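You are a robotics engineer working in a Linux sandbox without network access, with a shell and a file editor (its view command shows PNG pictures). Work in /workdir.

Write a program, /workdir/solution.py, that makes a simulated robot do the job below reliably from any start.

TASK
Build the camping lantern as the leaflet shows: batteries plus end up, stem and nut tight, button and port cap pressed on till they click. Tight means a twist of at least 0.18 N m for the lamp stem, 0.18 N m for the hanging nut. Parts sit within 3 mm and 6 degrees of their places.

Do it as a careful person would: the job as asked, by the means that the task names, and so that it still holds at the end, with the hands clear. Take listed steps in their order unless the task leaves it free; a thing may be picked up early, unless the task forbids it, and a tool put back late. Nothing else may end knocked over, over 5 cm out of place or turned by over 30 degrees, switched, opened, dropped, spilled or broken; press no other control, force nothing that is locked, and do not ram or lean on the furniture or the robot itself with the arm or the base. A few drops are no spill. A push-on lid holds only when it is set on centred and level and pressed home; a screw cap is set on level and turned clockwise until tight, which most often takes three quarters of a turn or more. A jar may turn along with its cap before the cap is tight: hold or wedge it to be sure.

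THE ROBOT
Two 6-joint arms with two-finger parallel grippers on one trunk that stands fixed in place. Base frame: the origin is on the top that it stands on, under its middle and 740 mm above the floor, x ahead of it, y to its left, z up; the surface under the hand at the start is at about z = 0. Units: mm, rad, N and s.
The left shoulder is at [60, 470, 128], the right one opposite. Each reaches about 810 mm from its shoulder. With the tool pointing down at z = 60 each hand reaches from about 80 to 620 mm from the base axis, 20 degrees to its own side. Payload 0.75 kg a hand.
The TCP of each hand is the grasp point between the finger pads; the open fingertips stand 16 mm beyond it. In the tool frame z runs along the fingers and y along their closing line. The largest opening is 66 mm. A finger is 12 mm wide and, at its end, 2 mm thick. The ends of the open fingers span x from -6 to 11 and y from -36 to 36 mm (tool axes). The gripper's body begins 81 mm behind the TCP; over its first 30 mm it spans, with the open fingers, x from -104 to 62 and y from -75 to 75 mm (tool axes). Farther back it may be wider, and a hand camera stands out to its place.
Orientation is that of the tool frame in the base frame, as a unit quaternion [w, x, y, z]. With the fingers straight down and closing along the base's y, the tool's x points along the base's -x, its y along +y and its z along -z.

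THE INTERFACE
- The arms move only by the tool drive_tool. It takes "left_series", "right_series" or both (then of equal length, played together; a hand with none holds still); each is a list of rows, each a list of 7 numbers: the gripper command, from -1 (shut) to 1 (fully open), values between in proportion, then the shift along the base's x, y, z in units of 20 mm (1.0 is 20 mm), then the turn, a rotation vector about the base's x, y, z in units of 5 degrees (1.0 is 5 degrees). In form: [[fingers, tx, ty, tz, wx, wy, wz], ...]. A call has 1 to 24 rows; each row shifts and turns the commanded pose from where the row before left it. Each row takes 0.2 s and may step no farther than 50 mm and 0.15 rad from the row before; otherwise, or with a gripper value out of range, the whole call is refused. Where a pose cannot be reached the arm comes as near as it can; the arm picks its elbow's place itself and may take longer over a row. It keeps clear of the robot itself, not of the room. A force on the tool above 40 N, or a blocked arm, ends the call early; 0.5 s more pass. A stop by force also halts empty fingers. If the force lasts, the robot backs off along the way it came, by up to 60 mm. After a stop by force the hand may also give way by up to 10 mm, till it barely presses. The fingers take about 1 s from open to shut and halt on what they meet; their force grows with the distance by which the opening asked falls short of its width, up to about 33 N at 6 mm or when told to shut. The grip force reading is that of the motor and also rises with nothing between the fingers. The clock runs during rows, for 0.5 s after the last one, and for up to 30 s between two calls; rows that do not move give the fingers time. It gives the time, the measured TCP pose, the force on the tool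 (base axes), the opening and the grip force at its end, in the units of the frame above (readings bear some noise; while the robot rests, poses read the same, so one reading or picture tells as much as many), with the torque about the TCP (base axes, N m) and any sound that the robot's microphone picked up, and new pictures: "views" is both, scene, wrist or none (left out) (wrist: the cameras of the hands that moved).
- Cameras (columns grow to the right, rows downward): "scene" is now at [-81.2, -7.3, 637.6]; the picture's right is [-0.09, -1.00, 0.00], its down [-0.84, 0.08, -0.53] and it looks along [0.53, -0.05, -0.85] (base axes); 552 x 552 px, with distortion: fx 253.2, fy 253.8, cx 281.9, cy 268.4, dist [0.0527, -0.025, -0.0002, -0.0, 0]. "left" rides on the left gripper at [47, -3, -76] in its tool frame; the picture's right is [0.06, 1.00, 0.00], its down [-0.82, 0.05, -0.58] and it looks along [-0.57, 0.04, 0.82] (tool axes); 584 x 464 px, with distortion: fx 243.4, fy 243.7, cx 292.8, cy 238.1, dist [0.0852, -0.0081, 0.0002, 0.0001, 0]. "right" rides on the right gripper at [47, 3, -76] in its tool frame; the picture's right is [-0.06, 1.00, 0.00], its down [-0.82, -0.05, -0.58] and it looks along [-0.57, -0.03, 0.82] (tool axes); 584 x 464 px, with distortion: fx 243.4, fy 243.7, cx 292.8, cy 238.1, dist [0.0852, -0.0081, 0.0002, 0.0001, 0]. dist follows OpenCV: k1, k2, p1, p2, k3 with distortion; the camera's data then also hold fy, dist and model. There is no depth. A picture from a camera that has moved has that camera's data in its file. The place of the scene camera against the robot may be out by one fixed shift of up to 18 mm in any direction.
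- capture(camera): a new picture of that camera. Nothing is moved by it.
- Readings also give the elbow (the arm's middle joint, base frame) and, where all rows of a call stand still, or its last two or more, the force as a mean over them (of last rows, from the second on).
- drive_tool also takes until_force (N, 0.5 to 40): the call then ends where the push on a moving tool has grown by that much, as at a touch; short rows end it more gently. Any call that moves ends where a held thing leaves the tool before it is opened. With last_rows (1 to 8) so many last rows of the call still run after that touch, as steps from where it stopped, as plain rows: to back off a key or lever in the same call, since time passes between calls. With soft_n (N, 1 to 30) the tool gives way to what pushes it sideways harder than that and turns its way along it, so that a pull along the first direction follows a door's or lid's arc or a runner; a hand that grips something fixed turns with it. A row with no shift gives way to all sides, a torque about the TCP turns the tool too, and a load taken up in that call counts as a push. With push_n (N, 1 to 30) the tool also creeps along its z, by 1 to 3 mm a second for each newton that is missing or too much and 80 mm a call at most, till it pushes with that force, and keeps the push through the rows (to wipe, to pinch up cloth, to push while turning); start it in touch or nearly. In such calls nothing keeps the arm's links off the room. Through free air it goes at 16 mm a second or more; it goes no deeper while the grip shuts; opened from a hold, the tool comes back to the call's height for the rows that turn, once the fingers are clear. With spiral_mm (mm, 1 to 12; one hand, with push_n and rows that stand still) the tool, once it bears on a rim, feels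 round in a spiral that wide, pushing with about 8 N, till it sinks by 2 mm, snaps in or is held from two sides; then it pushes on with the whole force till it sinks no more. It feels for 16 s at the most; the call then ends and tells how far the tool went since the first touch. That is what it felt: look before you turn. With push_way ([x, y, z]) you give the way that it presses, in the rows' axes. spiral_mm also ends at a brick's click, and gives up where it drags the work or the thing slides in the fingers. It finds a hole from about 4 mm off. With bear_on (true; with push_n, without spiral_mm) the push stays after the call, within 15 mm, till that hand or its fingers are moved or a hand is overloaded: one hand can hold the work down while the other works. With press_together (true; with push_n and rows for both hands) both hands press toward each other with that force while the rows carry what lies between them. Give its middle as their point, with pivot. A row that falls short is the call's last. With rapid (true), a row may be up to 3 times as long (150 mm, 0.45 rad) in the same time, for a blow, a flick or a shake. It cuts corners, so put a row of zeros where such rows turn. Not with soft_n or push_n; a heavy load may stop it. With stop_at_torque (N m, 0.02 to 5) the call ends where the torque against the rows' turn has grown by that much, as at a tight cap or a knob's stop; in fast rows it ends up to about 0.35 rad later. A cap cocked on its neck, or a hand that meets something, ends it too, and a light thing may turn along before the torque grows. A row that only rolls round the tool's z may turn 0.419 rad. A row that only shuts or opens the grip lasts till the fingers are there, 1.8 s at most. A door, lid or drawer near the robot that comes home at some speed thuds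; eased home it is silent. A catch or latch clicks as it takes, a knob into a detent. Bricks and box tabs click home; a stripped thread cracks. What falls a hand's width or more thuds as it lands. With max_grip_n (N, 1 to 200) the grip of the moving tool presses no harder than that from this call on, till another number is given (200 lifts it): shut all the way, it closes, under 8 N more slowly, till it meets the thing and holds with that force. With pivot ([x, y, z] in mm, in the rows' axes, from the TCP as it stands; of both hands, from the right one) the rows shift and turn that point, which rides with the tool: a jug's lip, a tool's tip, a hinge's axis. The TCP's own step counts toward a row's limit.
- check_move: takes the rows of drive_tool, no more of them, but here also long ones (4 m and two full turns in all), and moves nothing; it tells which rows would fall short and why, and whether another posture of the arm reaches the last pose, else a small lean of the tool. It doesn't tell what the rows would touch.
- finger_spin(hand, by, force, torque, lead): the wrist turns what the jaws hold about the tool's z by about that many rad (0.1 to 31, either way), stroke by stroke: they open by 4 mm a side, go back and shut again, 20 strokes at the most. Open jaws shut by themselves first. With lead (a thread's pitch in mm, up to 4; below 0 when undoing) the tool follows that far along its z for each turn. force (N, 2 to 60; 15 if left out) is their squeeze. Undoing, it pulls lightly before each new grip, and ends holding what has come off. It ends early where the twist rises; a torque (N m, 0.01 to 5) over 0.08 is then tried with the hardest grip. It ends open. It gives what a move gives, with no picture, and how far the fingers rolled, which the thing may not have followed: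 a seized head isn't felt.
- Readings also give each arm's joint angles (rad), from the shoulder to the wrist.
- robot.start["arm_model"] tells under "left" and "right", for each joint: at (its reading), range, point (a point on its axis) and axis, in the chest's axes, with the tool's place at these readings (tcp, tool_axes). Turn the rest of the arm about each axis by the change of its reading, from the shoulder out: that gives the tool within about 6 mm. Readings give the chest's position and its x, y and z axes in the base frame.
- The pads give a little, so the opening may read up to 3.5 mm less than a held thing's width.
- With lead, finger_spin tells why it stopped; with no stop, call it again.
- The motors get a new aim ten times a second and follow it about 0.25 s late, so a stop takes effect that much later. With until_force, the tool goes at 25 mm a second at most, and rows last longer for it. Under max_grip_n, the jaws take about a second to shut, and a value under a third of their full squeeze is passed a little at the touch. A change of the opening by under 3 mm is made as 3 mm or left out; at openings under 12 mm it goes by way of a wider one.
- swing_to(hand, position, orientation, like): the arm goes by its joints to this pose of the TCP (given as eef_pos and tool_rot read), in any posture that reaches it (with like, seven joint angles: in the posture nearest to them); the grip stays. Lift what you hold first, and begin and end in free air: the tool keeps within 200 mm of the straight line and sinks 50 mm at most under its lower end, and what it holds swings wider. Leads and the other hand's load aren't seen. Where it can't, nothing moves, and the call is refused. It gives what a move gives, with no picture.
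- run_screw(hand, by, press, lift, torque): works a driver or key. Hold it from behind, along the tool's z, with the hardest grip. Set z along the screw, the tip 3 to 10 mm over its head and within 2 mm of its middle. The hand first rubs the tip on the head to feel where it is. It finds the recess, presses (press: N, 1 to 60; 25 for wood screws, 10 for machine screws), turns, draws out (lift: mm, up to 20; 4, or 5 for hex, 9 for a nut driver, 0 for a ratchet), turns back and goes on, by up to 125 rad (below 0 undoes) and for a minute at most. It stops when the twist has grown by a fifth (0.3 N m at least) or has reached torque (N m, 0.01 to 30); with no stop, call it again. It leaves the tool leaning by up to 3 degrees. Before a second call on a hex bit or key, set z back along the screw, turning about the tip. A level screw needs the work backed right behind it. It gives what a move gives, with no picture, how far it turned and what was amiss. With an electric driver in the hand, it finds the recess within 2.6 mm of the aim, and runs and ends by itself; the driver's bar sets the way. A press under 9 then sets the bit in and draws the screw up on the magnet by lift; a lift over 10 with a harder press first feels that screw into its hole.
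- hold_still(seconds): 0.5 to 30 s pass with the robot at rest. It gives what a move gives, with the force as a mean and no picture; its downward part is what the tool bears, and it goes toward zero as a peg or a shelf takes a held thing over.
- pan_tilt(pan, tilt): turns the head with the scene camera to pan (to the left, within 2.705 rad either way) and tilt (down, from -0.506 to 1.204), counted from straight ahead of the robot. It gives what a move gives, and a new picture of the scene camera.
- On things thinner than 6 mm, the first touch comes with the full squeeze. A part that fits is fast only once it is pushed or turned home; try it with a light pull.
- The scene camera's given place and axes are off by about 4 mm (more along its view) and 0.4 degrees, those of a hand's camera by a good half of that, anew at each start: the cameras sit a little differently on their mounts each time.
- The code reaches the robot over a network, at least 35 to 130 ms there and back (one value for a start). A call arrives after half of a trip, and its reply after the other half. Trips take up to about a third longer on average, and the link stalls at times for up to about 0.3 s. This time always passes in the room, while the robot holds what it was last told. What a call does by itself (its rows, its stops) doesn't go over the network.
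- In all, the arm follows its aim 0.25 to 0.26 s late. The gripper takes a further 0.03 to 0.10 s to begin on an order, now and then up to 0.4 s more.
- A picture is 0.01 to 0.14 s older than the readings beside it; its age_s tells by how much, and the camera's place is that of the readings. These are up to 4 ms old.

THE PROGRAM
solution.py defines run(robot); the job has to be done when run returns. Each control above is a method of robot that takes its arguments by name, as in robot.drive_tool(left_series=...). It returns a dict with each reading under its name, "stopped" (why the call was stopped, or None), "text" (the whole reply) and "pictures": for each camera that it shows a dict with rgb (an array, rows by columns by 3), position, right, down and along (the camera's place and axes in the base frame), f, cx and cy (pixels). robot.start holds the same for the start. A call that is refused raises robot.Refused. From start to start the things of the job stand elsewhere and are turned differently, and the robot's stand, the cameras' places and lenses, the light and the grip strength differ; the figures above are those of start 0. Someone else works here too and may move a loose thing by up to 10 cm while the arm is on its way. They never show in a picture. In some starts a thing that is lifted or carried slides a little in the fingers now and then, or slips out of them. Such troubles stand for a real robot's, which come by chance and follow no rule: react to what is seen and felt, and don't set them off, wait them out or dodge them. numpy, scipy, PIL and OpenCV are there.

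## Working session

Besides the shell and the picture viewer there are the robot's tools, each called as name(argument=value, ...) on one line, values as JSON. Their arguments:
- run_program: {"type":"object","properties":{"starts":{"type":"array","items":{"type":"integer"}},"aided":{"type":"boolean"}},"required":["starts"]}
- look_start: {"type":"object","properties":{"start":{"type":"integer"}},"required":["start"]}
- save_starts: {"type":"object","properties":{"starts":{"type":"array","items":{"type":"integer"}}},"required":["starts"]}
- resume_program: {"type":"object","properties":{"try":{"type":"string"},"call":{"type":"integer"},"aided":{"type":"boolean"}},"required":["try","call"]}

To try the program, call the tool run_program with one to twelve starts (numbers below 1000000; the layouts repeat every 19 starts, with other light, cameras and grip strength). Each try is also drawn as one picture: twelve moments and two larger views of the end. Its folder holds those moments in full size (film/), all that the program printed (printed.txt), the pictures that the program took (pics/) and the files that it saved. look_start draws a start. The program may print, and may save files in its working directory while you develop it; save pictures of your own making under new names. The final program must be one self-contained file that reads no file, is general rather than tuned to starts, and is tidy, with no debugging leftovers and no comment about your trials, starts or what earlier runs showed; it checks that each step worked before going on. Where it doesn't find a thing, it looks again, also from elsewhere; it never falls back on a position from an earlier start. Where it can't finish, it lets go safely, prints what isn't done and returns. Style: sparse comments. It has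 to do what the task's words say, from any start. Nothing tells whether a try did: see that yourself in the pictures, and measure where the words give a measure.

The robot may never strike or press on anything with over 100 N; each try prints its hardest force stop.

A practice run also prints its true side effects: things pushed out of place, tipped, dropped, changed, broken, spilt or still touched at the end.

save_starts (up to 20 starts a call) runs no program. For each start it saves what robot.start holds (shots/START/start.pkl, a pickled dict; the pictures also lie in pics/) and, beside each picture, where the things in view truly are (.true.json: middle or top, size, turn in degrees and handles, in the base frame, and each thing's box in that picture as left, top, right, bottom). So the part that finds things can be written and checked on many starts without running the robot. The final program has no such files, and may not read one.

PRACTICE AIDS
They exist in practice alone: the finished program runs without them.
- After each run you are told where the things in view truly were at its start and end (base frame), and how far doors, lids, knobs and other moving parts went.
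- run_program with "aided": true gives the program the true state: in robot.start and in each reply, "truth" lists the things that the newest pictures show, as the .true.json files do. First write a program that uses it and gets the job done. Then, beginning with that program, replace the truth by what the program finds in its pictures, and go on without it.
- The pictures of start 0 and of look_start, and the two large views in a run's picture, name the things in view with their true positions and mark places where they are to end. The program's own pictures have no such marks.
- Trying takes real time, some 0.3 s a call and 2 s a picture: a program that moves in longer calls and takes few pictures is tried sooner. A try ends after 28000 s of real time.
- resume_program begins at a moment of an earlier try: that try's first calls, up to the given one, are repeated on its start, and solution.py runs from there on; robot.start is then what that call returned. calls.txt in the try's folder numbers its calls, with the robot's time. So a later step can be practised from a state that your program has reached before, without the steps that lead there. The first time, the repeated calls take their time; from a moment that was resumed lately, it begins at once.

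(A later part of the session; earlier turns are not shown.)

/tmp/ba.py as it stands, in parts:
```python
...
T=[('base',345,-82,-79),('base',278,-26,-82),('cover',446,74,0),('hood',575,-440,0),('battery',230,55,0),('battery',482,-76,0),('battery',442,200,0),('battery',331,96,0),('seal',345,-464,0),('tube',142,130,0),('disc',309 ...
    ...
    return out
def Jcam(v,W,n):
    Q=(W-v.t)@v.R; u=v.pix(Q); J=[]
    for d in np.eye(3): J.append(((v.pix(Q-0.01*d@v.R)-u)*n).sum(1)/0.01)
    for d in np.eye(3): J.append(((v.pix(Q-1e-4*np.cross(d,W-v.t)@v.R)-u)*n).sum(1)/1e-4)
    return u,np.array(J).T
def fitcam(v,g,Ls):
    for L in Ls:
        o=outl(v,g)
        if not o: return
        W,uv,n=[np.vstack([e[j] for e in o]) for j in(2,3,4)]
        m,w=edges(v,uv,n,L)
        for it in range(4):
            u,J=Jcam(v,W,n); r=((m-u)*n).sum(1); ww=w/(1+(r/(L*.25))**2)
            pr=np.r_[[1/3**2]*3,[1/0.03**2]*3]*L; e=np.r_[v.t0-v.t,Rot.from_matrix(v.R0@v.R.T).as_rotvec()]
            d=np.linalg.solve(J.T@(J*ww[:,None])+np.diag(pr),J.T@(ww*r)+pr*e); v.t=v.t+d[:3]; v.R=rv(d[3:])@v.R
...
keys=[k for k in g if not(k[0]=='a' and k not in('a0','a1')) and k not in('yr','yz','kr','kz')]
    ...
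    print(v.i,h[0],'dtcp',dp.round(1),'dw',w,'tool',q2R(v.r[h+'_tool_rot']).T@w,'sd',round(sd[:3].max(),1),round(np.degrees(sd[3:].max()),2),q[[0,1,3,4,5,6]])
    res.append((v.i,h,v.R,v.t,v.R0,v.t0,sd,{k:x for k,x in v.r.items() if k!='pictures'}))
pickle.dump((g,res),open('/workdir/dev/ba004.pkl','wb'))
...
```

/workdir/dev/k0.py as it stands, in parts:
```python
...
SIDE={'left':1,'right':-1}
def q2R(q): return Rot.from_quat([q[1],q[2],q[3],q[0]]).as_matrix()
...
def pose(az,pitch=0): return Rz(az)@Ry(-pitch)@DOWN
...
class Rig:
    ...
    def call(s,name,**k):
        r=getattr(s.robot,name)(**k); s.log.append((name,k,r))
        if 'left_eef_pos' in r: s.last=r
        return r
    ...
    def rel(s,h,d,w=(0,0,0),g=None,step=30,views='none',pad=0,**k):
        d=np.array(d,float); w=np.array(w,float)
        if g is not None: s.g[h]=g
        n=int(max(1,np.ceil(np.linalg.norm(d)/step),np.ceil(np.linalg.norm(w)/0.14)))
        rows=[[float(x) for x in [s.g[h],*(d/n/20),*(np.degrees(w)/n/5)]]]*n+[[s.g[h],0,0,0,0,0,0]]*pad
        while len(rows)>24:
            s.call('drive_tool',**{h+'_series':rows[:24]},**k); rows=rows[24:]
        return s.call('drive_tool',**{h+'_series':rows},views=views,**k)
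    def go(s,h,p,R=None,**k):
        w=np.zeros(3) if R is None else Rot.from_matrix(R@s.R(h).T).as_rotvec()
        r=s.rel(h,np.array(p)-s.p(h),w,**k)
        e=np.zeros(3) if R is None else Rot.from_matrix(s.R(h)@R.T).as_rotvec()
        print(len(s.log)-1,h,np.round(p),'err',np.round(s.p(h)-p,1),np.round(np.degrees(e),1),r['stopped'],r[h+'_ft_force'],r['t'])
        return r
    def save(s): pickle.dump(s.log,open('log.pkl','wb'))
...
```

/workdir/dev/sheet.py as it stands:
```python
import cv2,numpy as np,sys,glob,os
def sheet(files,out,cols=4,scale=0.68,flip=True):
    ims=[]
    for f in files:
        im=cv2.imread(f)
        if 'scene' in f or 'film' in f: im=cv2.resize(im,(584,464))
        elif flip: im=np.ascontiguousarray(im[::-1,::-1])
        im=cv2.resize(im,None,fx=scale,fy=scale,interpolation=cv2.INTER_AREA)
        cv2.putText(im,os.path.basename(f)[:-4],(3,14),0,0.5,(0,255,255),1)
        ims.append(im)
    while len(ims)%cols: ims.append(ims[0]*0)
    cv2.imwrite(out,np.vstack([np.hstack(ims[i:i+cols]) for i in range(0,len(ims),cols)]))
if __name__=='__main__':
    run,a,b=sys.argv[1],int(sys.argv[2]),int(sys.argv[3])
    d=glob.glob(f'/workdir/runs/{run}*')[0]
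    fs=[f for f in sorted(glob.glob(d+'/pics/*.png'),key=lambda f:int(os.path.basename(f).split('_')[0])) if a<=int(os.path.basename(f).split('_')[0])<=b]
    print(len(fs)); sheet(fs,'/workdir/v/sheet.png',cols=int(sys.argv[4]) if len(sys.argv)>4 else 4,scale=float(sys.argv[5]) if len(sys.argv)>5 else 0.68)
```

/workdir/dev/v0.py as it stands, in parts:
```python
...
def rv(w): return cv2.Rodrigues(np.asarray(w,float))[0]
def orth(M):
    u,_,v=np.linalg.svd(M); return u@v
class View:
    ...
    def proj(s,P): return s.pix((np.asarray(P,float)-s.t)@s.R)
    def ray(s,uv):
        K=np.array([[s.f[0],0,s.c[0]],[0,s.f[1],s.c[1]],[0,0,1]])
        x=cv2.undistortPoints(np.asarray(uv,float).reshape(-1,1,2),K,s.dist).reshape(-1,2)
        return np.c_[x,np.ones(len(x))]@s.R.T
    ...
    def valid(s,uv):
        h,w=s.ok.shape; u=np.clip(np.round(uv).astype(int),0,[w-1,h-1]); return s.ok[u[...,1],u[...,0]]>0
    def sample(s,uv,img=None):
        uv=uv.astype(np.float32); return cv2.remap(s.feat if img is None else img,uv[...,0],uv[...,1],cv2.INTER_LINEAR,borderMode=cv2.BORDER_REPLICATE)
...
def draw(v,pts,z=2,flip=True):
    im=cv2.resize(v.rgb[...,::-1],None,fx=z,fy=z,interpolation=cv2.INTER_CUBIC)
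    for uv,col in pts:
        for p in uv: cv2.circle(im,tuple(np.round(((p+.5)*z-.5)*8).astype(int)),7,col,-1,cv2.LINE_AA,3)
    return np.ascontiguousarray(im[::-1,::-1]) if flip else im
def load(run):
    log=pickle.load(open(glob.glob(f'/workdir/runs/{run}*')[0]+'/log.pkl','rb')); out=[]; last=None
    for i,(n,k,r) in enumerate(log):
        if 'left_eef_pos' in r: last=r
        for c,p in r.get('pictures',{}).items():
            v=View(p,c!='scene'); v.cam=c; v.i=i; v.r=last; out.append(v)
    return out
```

```bash
cd /workdir
cat > solution.py <<'E'
import sys; sys.path.insert(0,'/workdir/dev')
from k0 import *
def run(robot):
    g=Rig(robot)
    try:
        g.go('left',[330,330,300],pose(0))
        g.go('right',[430,-500,300],pose(0,40))
        g.go('left',[430,500,300],pose(0,40))
        for h in SIDE:
            for o in (1,.6,.2,-.2,-.6,-1,1):
                r=g.rel(h,[0,0,0],g=o,pad=4,views='wrist'); print(o,r[h+'_width'],r[h+'_finger_force'])
        g.go('left',[300,60,250],pose(-90,0))
        g.go('right',[300,-170,300],pose(90,55),views='wrist')
        for az in (-45,0,45,90,-135):
            g.go('left',[300,60,250],pose(az,0),pad=1); g.call('capture',camera='right')
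        g.go('left',[300,60,250],pose(0,0),g=-1,pad=3); g.call('capture',camera='right')
        g.go('left',[300,0,300],pose(0,0),g=-1,pad=3); g.call('capture',camera='right')
        g.go('left',[300,0,300],pose(-90,0),g=-1,pad=3); g.call('capture',camera='right')
        g.go('right',[300,-120,330],pose(90,55),views='wrist')
        g.go('left',[300,0,300],pose(0,0),g=-1,pad=3); g.call('capture',camera='right')
        g.go('left',[300,0,300],pose(0,0),g=1,pad=3); g.call('capture',camera='right')
    finally:
        g.save()
E
```

```text
(no output)
```

run_program(starts=[2])

```text
start 2: the program ran to its end; ended at 59 s after 40 calls; force stops 0; side effects: none; picture: runs/006_start2/film.png
truly, at the start (base frame, mm): lantern base middle [276.0, -69.0, 50.0], turned -94.0 degrees; large battery middle [162.0, 103.0, 25.0], turned 166.0 degrees; guard rod middle [298.0, 291.0, 88.0], turned -94.0 degrees; large battery middle [349.0, 379.0, 25.0], turned -118.0 degrees; guard rod middle [340.0, 288.0, 88.0], turned -94.0 degrees; large battery middle [58.0, 258.0, 25.0], turned 100.0 degrees; guard rod middle [383.0, 285.0, 88.0], turned -94.0 degrees; large battery middle [160.0, 36.0, 25.0], turned -27.0 degrees; guard rod middle [426.0, 283.0, 88.0], turned -94.0 degrees; battery cover middle [360.0, 136.0, 23.0], turned -94.0 degrees; diffuser tube middle [181.0, 322.0, 37.0], turned -18.0 degrees; globe seal middle [109.0, -204.0, 4.0], turned 130.0 degrees; lantern globe middle [380.0, -292.0, 50.0], turned -81.0 degrees; reflector disc middle [223.0, -376.0, 12.0], turned -85.0 degrees; lantern hood middle [379.0, -485.0, 20.0], turned 121.0 degrees; lamp stem middle [482.0, 279.0, 76.0], turned -94.0 degrees
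truly, at the end (base frame, mm): lantern base middle [276.0, -69.0, 50.0], turned -94.0 degrees; large battery middle [162.0, 103.0, 25.0], turned 166.0 degrees; guard rod middle [298.0, 291.0, 88.0], turned -94.0 degrees; large battery middle [349.0, 379.0, 25.0], turned -118.0 degrees; guard rod middle [340.0, 288.0, 88.0], turned -94.0 degrees; large battery middle [58.0, 258.0, 25.0], turned 100.0 degrees; guard rod middle [383.0, 285.0, 88.0], turned -94.0 degrees; large battery middle [160.0, 36.0, 25.0], turned -27.0 degrees; guard rod middle [426.0, 283.0, 88.0], turned -94.0 degrees; battery cover middle [360.0, 136.0, 23.0], turned -94.0 degrees; diffuser tube middle [181.0, 322.0, 37.0], turned -18.0 degrees; globe seal middle [109.0, -204.0, 4.0], turned 130.0 degrees; lantern globe middle [380.0, -292.0, 50.0], turned -81.0 degrees; reflector disc middle [223.0, -376.0, 12.0], turned -85.0 degrees; lantern hood middle [379.0, -485.0, 20.0], turned 121.0 degrees; lamp stem middle [482.0, 279.0, 76.0], turned -94.0 degrees
1 left [330 330 300] err [ 2.5 -3.1  3. ] [-0.2  0.   0.1] None [9.6, -5.5, 6.3] 2.2
2 right [ 430 -500  300] err [ 0.3 -4.2 -0.5] [0.7 0.8 0.4] None [6.6, -1.9, 5.9] 5.2
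3 left [430 500 300] err [-0.1  4.  -1.2] [-0.5  0.7 -0.4] None [8.7, 0.3, 5.6] 7.1
1 65.9 0.1
0.6 52.9 0.1
0.2 39.9 0.0
-0.2 26.0 0.1
-0.6 13.0 0.2
-1 0.0 23.3
1 65.9 0.0
1 65.9 0.0
0.6 52.9 0.0
0.2 39.9 0.1
-0.2 26.0 0.0
-0.6 13.0 0.0
-1 0.0 23.5
1 65.9 0.1
18 left [300  60 250] err [-2.6  2.6 -1.1] [-0.4  0.2  0.3] None [-8.8, 14.5, -9.0] 36.8
19 right [ 300 -170  300] err [ 0.2 -0.9 -0.2] [ 0.4  0.4 -0.5] None [-6.4, -3.1, -4.1] 39.8
20 left [300  60 250] err [ 1.5 -1.8  0.6] [ 0.7 -0.4 -0.2] None [-10.1, 15.7, -9.4] 41.8
22 left [300  60 250] err [ 1.5 -1.5 -2.4] [ 1.  -0.5  0.1] None [7.7, -12.8, 8.1] 43.9
24 left [300  60 250] err [ 1.  -1.9 -5.3] [ 1.5 -0.5 -0.1] None [9.8, -15.1, 5.4] 45.9
26 left [300  60 250] err [-0.4  0.8 -0.4] [ 1.2 -0.9  0. ] None [4.3, -7.6, 0.5] 48.0
28 left [300  60 250] err [-1.2  1.2  2.7] [   2.4    0.6 -110. ] None [4.3, -6.3, 2.0] 49.4
30 left [300  60 250] err [-2.6  0.3  5.9] [0.7 2.2 0.3] None [-1.4, 3.1, 0.4] 53.7
32 left [300   0 300] err [  1.   37.9 -27.3] [0.3 1.5 0.1] None [-3.6, 6.5, -1.9] 54.7
34 left [300   0 300] err [  1.   37.7 -27.3] [ 1.3  1.1 87. ] None [0.5, -1.7, 1.5] 55.6
36 right [ 300 -120  330] err [-1.3  0.9  0.1] [0.1 0.4 0.4] None [-6.0, -5.4, -3.8] 56.9
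37 left [300   0 300] err [  1.9  34.6 -38.4] [ 1.   1.9 -3.3] None [7.9, -13.8, 1.7] 57.6
39 left [300   0 300] err [  0.9  34.9 -35.1] [ 0.9  1.7 -3.1] None [6.2, -10.3, 2.0] 58.7
```

```bash
cd /workdir; python3 - <<'E'
import sys; sys.path.insert(0,'/workdir/dev')
from v0 import *
V=load('006')
print([(v.i,v.cam) for v in V])
def gam(im): return (255*(im/255.)**0.55).astype(np.uint8)
S=[v for v in V if v.i in(19,21,23,25,27,31,33,38,40)]
ims=[cv2.resize(gam(v.rgb[::-1,::-1,::-1])[0:400,130:450],None,fx=1.25,fy=1.25) for v in S]
cv2.imwrite('v/z.png',np.vstack([np.hstack(ims[:4]),np.hstack(ims[4:8])]))
S=[v for v in V if v.i in(4,6,8,9,11,13)]
ims=[gam(v.rgb[::-1,::-1,::-1]) for v in S]
cv2.imwrite('v/z2.png',np.vstack([np.hstack(ims[:3]),np.hstack(ims[3:6])]))
E
```

```text
[(0, 'scene'), (0, 'right'), (0, 'left'), (4, 'left'), (5, 'left'), (6, 'left'), (7, 'left'), (8, 'left'), (9, 'left'), (10, 'left'), (11, 'right'), (12, 'right'), (13, 'right'), (14, 'right'), (15, 'right'), (16, 'right'), (17, 'right'), (19, 'right'), (21, 'right'), (23, 'right'), (25, 'right'), (27, 'right'), (29, 'right'), (31, 'right'), (33, 'right'), (35, 'right'), (36, 'right'), (38, 'right'), (40, 'right')]
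```

View /workdir/v/z.png

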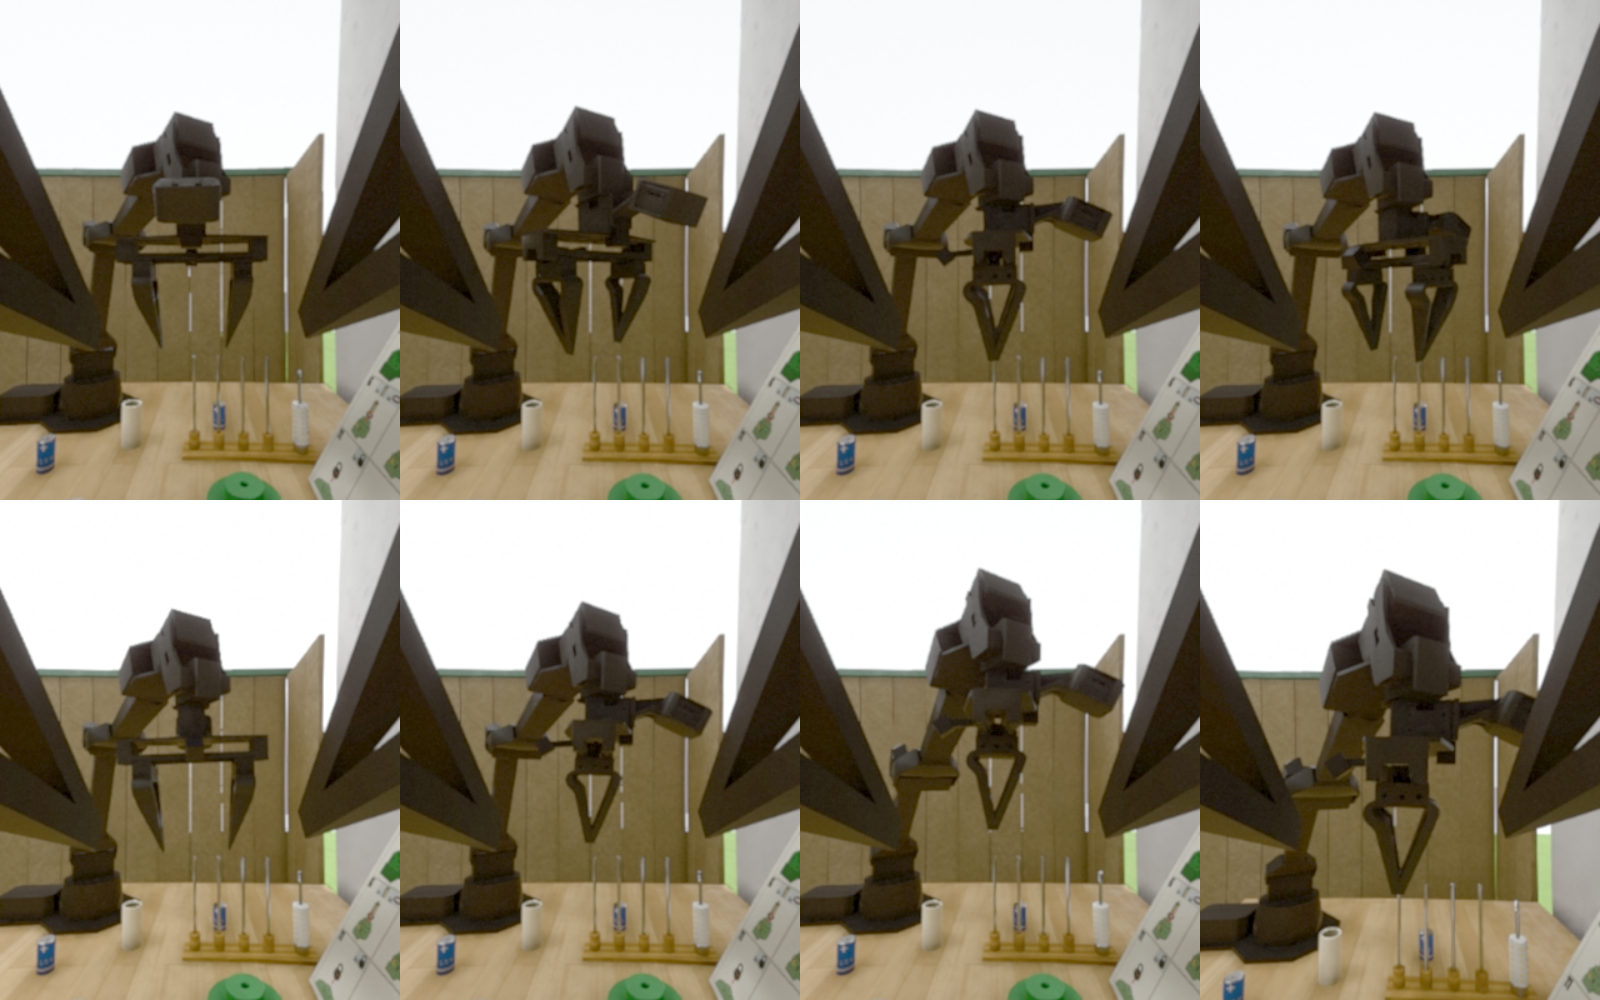

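View /workdir/v/z2.png

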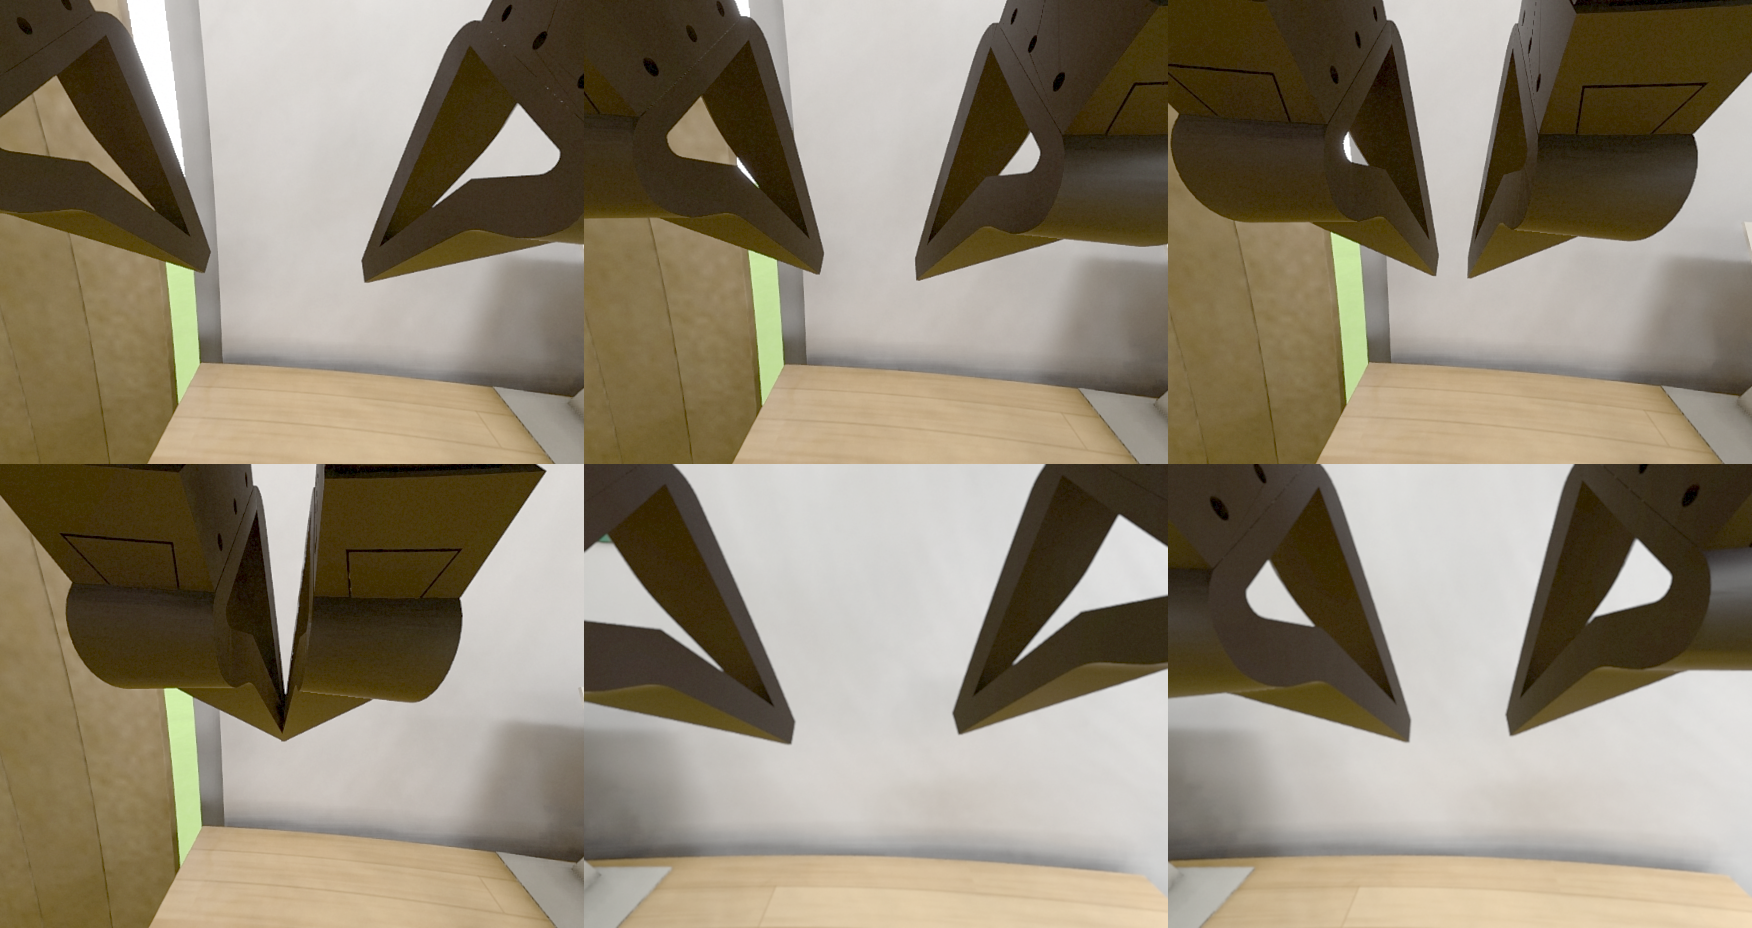

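```bash
cd /workdir; cat > /tmp/fg.py <<'E'
import sys; sys.path.insert(0,'/workdir/dev')
from v0 import *
np.set_printoptions(suppress=True,linewidth=200,precision=2)
V={v.i:v for v in load('006') if v.i>0}
def tool(v,h):
    R=q2R(v.r[h+'_tool_rot']); v.R=R.T@v.R; v.t=R.T@(v.t-v.r[h+'_eef_pos']); v.w=v.r[h+'_width']
for i in range(4,18): tool(V[i],V[i].cam)
def tri(obs):
    A=[];b=[]
    for i,sg,u in obs:
        v=V[i]; d=v.ray([583-u[0],463-u[1]])[0]; d/=np.linalg.norm(d); o=v.t-[0,sg*v.w/2,0]
        M=np.diag([1,sg,1]); d=M@d;o=M@o; Pm=np.eye(3)-np.outer(d,d); A.append(Pm); b.append(Pm@o)
    x,res,_,_=np.linalg.lstsq(np.vstack(A),np.concatenate(b),rcond=None); return x,res
print('tipA',tri([(4,-1,(362,262)),(4,1,(210,251)),(6,-1,(333,258)),(6,1,(239,253))]))
print('tipB',tri([(4,-1,(366,281)),(4,1,(206,272)),(6,-1,(334,279)),(6,1,(237,274))]))
print('lowend',tri([(4,-1,(548,240)),(6,-1,(476,240)),(8,-1,(410,236))]))
print('win apex',tri([(4,-1,(383,247)),(4,1,(190,237)),(6,1,(227,239)),(6,-1,(344,245))]))
print('win top',tri([(4,-1,(470,47)),(4,1,(107,36)),(6,1,(165,43)),(6,-1,(409,49))]))
print('knee',tri([(4,-1,(476,231)),(6,-1,(408,227)),(6,1,(143,213)),(4,1,(75,210))]))
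print('winknee',tri([(4,-1,(471,179)),(4,1,(87,161)),(6,-1,(403,176)),(6,1,(147,163))]))
print('top',tri([(4,-1,(470,21)),(4,1,(108,12)),(6,-1,(410,23)),(6,1,(165,17))]))
# side views of the other gripper
W={v.i:v for v in load('006') if v.i>18}
ims=[]
for i in (23,19,40):
    v=W[i]; R=q2R(v.r['left_tool_rot']); p=np.array(v.r['left_eef_pos'])
    ax=1 if i==19 else 0
    a,z=np.meshgrid(np.arange(-150,110,.5),np.arange(-240,30,.5)); P=np.zeros(a.shape+(3,)); P[...,ax]=a; P[...,2]=z
    im=v.sample(v.proj(P@R.T+p),(255*(v.rgb[...,::-1]/255.)**.55).astype(np.uint8)).copy()
    for k in range(-150,110,50): cv2.line(im,((k+150)*2,0),((k+150)*2,540),(0,0,255) if k==0 else (255,128,0))
    for k in range(-200,30,50): cv2.line(im,(0,(k+240)*2),(520,(k+240)*2),(0,0,255) if k==0 else (255,128,0))
    ims.append(im)
cv2.imwrite('/workdir/v/z.png',np.hstack(ims))
E
python3 /tmp/fg.py
```

```text
tipA (array([ 1.69, -2.57,  8.08]), array([9.04]))
tipB (array([ 8.57, -1.88, 11.59]), array([3.62]))
lowend (array([ 15.56,  21.01, -30.96]), array([0.23]))
win apex (array([ 5.37, -1.41, -8.49]), array([2.74]))
win top (array([-11.76,   3.31, -55.33]), array([7.19]))
knee (array([ 20.82,   2.33, -41.31]), array([7.2]))
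winknee (array([ 13.66,   1.23, -46.28]), array([10.4]))
top (array([-15.16,   2.88, -58.12]), array([8.99]))
```

View /workdir/v/z.png

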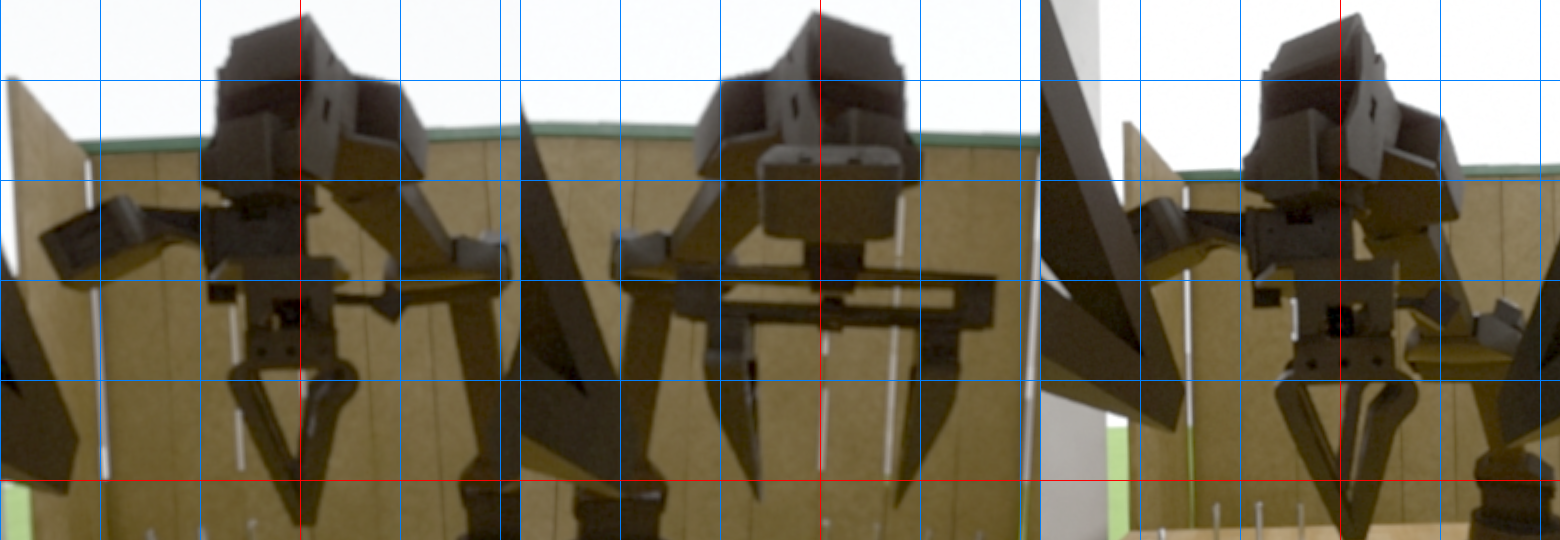

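```bash
cd /workdir; cat > /tmp/fg2.py <<'E'
import sys; sys.path.insert(0,'/workdir/dev')
from v0 import *
np.set_printoptions(suppress=True,linewidth=200,precision=2)
Vs=[]
def add(v,h,key,r):
    R=q2R(r[h+'_tool_rot']); v.R=R.T@v.R; v.t=R.T@(v.t-r[h+'_eef_pos']); v.w=r[h+'_width']; v.key=key; v.ok[:]=1; v.ok[:6]=v.ok[-6:]=0; v.ok[:,:6]=v.ok[:,-6:]=0; v.h=h; Vs.append(v)
for v in load('006'):
    if 4<=v.i<18 and v.r[v.cam+'_width']>5: add(v,v.cam,(2,v.cam),v.r)
for s in range(19):
    d=pickle.load(open(f'/workdir/shots/{s}/start.pkl','rb'))
    for h in('left','right'): add(View(d['pictures'][h]),h,(s,h),d)
NOM={h:(orth(np.mean([v.R for v in Vs if v.h==h],0)),np.mean([v.t for v in Vs if v.h==h],0)) for h in('left','right')}
print(NOM)
M={v.key:[NOM[v.h][0].copy(),NOM[v.h][1].copy()] for v in Vs}; keys=list(M)
X=np.array([[[1.2,-2.4,6],[-15,2,-48]],[[2.5,-2.4,8.7],[7.8,-1.9,11.2]],[[9,0,8],[15,19,-27]]],float)
def tri(obs):
    A=[];b=[]
    for v,sg,u in obs:
        d=v.ray([583-u[0],463-u[1]])[0]; d/=np.linalg.norm(d); o=v.t-[0,sg*v.w/2,0]
        Mm=np.diag([1,sg,1]); d=Mm@d;o=Mm@o; Pm=np.eye(3)-np.outer(d,d); A.append(Pm); b.append(Pm@o)
    return np.linalg.lstsq(np.vstack(A),np.concatenate(b),rcond=None)[0]
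X0=X.copy(); F=[np.linspace(0,1,24)**.6,np.linspace(0,1,4),np.linspace(0,1,18)**.7]
def pts(X,w):
    P=np.vstack([x[0]+f[:,None]*(x[1]-x[0]) for x,f in zip(X,F)])+[0,w/2,0]; T=np.vstack([np.tile(x[1]-x[0],(len(f),1)) for x,f in zip(X,F)])
    return np.vstack([P,P*[1,-1,1]]),np.vstack([T,T*[1,-1,1]])
sgn=np.r_[np.ones(24),-np.ones(4),-np.ones(18)]; sgn=np.r_[sgn,-sgn]
src=open('/tmp/ba.py').read(); exec(src[src.index('def Jcam'):src.index('def fitcam')])
def dark_edge(v,uv,n,L):
    offs=np.arange(-L-1,L+1.1,.5); g=v.sample(uv[:,None]+n[:,None]*offs[None,:,None]); lum=g[...,0]
    G=(lum[:,4:]-lum[:,:-4])*(lum[:,:-4]<80); j=np.clip(G.argmax(1),1,G.shape[1]-2); i=np.arange(len(j)); a,b,c=G[i,j-1],G[i,j],G[i,j+1]
    o=offs[j+2]+.25*np.clip((a-c)/np.minimum(a-2*b+c,-1e-6),-1,1); return uv+n*o[:,None],(b>20)*1.
for L in [20,16,14,12,10,8,6,5,4,3,3,3]:
    N=18+6*len(keys); H=np.zeros((N,N)); b=np.zeros(N); tot=[]
    for v in Vs:
        v.R,v.t=M[v.key]; P,T=pts(X,v.w); uv=v.proj(P); d=v.proj(P+.001*T)-uv; d/=np.linalg.norm(d,axis=1,keepdims=True); n=np.c_[d[:,1],-d[:,0]]*sgn[:,None]
        if L==20 and v is Vs[0]: print(n[[0,25,30]],uv[[0,25,30]])
        m,w=dark_edge(v,uv,n,L); w*=v.valid(uv)
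        if v.w<45: w[36:46]=0; w[82:]=0
        u,Jc=Jcam(v,P,n); r=((m-u)*n).sum(1); ww=w/(1+(r/(L*.25))**2); tot.append(r[w>0])
        Jx=np.array([((v.proj(pts(X+.01*e.reshape(X.shape),v.w)[0])-u)*n).sum(1)/.01 for e in np.eye(18)]).T
        J=np.c_[Jx,Jc]; I=np.r_[0:18,18+6*keys.index(v.key)+np.arange(6)]
        H[np.ix_(I,I)]+=J.T@(J*ww[:,None]); b[I]+=J.T@(ww*r); v.m=m[w>0]; v.u=u
    H[:18,:18]+=np.eye(18)*.02; b[:18]+=.02*(X0-X).ravel()
    for k,key in enumerate(keys):
        sl=18+6*k+np.arange(6); pr=np.r_[[1/2.**2]*3,[1/0.004**2]*3]; R0,t0=NOM[key[1]]; H[sl,sl]+=pr; b[sl]+=pr*np.r_[t0-M[key][1],Rot.from_matrix(R0@M[key][0].T).as_rotvec()]
    d=np.linalg.solve(H,b); X+=d[:18].reshape(X.shape)
    for k,key in enumerate(keys):
        e=d[18+6*k:][:6]; M[key]=[rv(e[3:])@M[key][0],M[key][1]+e[:3]]
    print(L,np.median(np.abs(np.concatenate(tot))),len(np.concatenate(tot)))
print(X.round(2).tolist())
for h in NOM:
    E=np.array([np.r_[M[k][1]-NOM[h][1],np.degrees(Rot.from_matrix(M[k][0]@NOM[h][0].T).as_rotvec())] for k in keys if k[1]==h]); print(h,E.mean(0),E.std(0)); print(E[:3])
cv2.imwrite('/workdir/v/z.png',np.hstack([draw(v,[(v.u,(255,0,255)),(v.m,(0,255,0))],1) for v in (Vs[0],Vs[3],Vs[-1])]))
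E
python3 /tmp/fg2.py
```

```text
{'left': (array([[ 0.06, -0.82, -0.57],
       [ 1.  ,  0.05,  0.03],
       [-0.  , -0.58,  0.82]]), array([ 46.44,  -3.14, -76.49])), 'right': (array([[-0.06, -0.82, -0.57],
       [ 1.  , -0.05, -0.03],
       [ 0.  , -0.58,  0.82]]), array([ 48.19,   1.76, -75.93]))}
[[ 0.94 -0.34]
 [ 0.98  0.2 ]
 [-0.31  0.95]] [[373.08 215.1 ]
 [373.09 203.7 ]
 [404.13 201.14]]
20 12.706990063190453 195
16 5.663024306297304 268
14 5.901073394343265 310
12 3.840344429016113 304
10 3.6081267073750567 547
8 2.2636139839887846 339
6 1.3183057457208818 347
5 1.295874699950215 386
4 0.96728740632535 406
3 0.995096633676453 351
3 0.5374740958213735 347
3 0.5854303091764327 251
[[[8.66, -11.18, 6.12], [7.21, -13.08, -48.04]], [[8.53, 0.38, 10.32], [8.86, -0.8, 10.82]], [[9.97, -2.31, 7.58], [24.93, 6.73, -27.06]]]
left [-0.04  1.56  0.05  0.01  0.   -0.02] [1.51 1.87 0.94 0.12 0.03 0.03]
[[ 0.59 -0.02  0.35  0.51 -0.01  0.  ]
 [ 0.58  4.66  1.56 -0.05  0.02 -0.03]
 [ 1.21  2.54 -0.12 -0.02  0.01 -0.03]]
right [-0.16 -0.13 -0.06 -0.02 -0.    0.  ] [0.88 0.91 0.44 0.09 0.02 0.01]
[[-1.4  -0.12 -1.01 -0.4  -0.02 -0.01]
 [ 0.47 -0.65  0.38  0.    0.02  0.  ]
 [ 0.    0.    0.    0.    0.   -0.  ]]
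```

View /workdir/v/z.png

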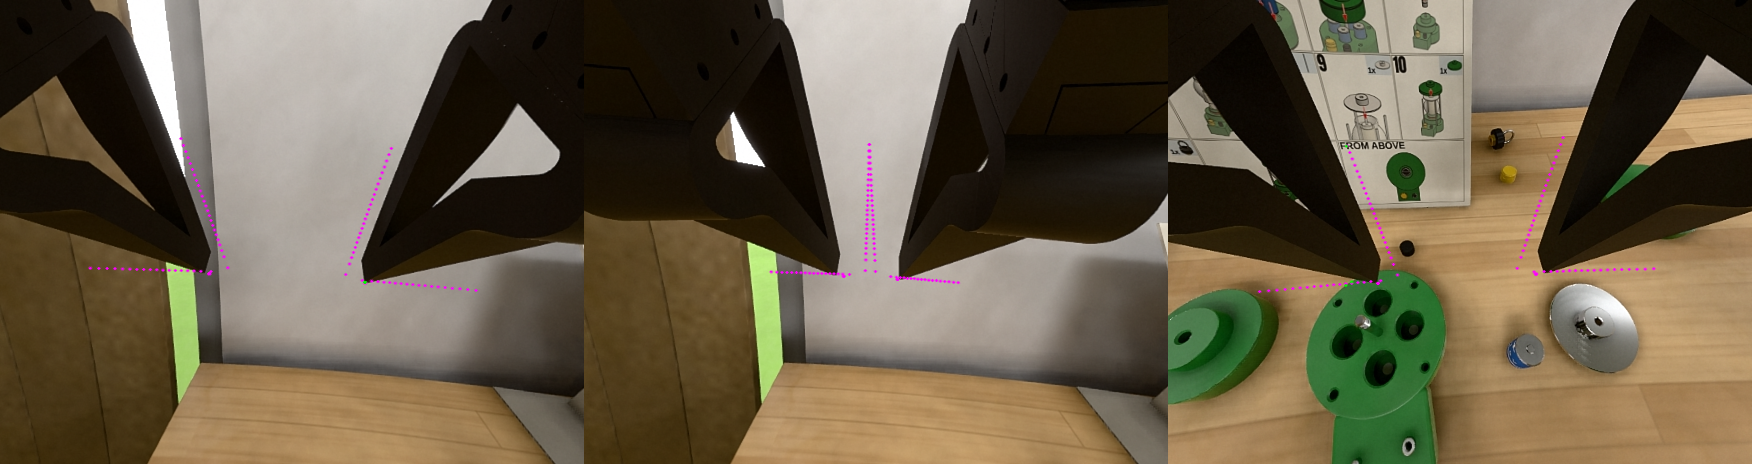

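```bash
cd /workdir; sed -i 's/sgn=np.r_\[sgn,-sgn\]/sgn=-np.r_[sgn,-sgn]/' /tmp/fg2.py; python3 /tmp/fg2.py
```

```text
{'left': (array([[ 0.06, -0.82, -0.57],
       [ 1.  ,  0.05,  0.03],
       [-0.  , -0.58,  0.82]]), array([ 46.44,  -3.14, -76.49])), 'right': (array([[-0.06, -0.82, -0.57],
       [ 1.  , -0.05, -0.03],
       [ 0.  , -0.58,  0.82]]), array([ 48.19,   1.76, -75.93]))}
[[-0.94  0.34]
 [-0.98 -0.2 ]
 [ 0.31 -0.95]] [[373.08 215.1 ]
 [373.09 203.7 ]
 [404.13 201.14]]
20 5.158887341618547 4371
16 0.3484263420104895 4417
14 0.12168969586491761 4418
12 0.1068674251437137 4414
10 0.10191001743077621 4407
8 0.09898660704492977 4406
6 0.09466177225112764 4398
5 0.09193617478014293 4394
4 0.09170281141996409 4385
3 0.089858070015918 4375
3 0.08928558975457902 4375
3 0.08964562416075735 4375
[[[-4.08, 0.8, 8.24], [-23.22, 6.12, -44.62]], [[2.22, -0.02, 15.76], [7.6, 0.07, 15.94]], [[9.66, 4.68, 10.17], [16.87, 20.51, -25.96]]]
left [ 0.47  0.18  1.08 -0.15  0.01 -0.09] [1.62 1.49 2.55 0.09 0.06 0.1 ]
[[ 2.83 -2.68 -3.1  -0.18  0.   -0.14]
 [-1.31  2.58 -0.59 -0.23 -0.02 -0.24]
 [-0.54 -0.96  1.78 -0.06  0.03  0.03]]
right [-0.42  0.94 -1.16  0.05 -0.01  0.02] [1.82 1.32 2.33 0.11 0.07 0.09]
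[[ 0.16  1.08  1.04 -0.07  0.05 -0.02]
 [ 2.19  1.71 -5.09  0.03 -0.07  0.15]
 [-0.19  0.78 -2.24 -0.02 -0.    0.22]]
```

View /workdir/v/z.png

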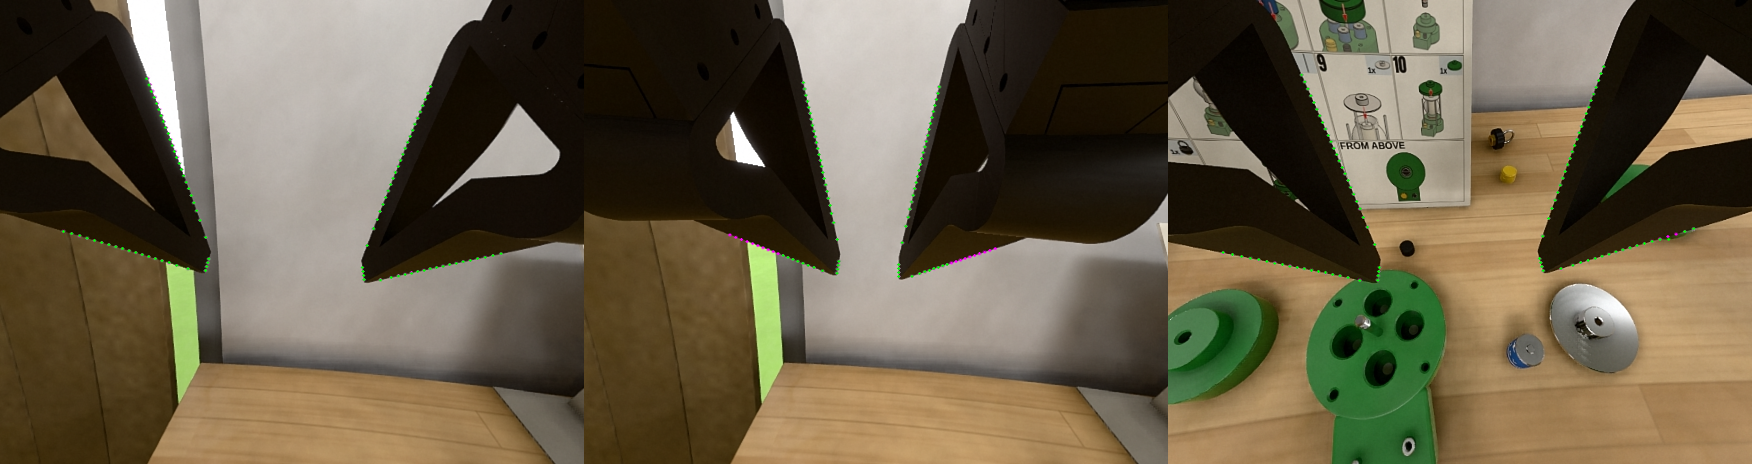

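```bash
cd /workdir
cat > /tmp/c1.py <<'E'
import sys; sys.path.insert(0,'/workdir/dev')
from v0 import *
np.set_printoptions(suppress=True,linewidth=200,precision=2)
for h in('left','right'):
    A=[]
    for run in('004','006'):
        for v in load(run):
            if v.cam==h:
                R=q2R(v.r[h+'_tool_rot']); A.append((R.T@(v.t-v.r[h+'_eef_pos']),R.T@v.R,v.t-v.r[h+'_eef_pos']-R@[47,-3 if h=='left' else 3,-76]))
    Rm=orth(np.mean([a[1] for a in A],0)); T=np.array([a[0] for a in A]); W=np.degrees([Rot.from_matrix(a[1]@Rm.T).as_rotvec() for a in A])
    print(h,T.mean(0),T.std(0),W.std(0),'world',np.mean([a[2] for a in A],0),np.std([a[2] for a in A],0)); print(Rm.round(4).tolist())
E
python3 /tmp/c1.py
cat > /tmp/rect.py <<'E'
import sys; sys.path.insert(0,'/workdir/dev')
from v0 import *
g,res=pickle.load(open('/workdir/dev/ba004.pkl','rb'))
V={(v.i,v.cam):v for v in load('004')}
for i,h,R,t,*_ in res: V[i,h].R=R; V[i,h].t=t
def side(v,c,w,z0,z1,s,az=None,grid=10):
    d=np.array([c[0],c[1],0])-v.t; a=np.arctan2(d[1],d[0])-np.pi/2 if az is None else np.radians(az)
    u,z=np.meshgrid(np.arange(-w,w,1/s),np.arange(z1,z0,-1/s)); P=np.stack([c[0]+u*np.cos(a),c[1]+u*np.sin(a),z],-1)
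    uv=v.proj(P).astype(np.float32); im=cv2.remap((255*(v.rgb[...,::-1]/255.)**.7).astype(np.uint8),uv[...,0],uv[...,1],cv2.INTER_CUBIC); o=im.copy()
    for k in range(-300,300,grid):
        cv2.line(o,(int((k+w)*s),0),(int((k+w)*s),2000),(0,0,255) if k%50==0 else (255,128,0)); cv2.line(o,(0,int((z1-k)*s)),(2000,int((z1-k)*s)),(0,0,255) if k%50==0 else (255,128,0))
    return cv2.addWeighted(im,.7,o,.3,0)
if __name__=='__main__':
    a=side(V[90,'left'],(372,292),40,-10,170,5,az=185); b=side(V[93,'left'],(252,281.7),125,-10,170,5,az=185)
    c=[side(V[34,'right'],(455,-290),55,-10,110,5),side(V[37,'right'],(455,-290),55,-10,110,5),side(V[22,'right'],(455,-290),55,-10,110,5)]
    cv2.imwrite('/workdir/v/z.png',np.vstack([np.hstack([a,b]),np.hstack(c)]))
E
python3 /tmp/rect.py
```

```text
left [ 46.38  -3.18 -76.46] [0.12 0.19 0.1 ] [0.05 0.04 0.06] world [ 0.17 -0.28  0.64] [0.28 0.28 0.15]
[[0.0601, -0.816, -0.5749], [0.9982, 0.0492, 0.0345], [0.0002, -0.5759, 0.8175]]
right [ 48.15   1.73 -75.91] [0.16 0.17 0.18] [0.05 0.07 0.06] world [-0.   -0.96 -0.6 ] [1.12 0.57 0.43]
[[-0.0593, -0.8166, -0.5742], [0.9982, -0.048, -0.0348], [0.0008, -0.5752, 0.818]]
```

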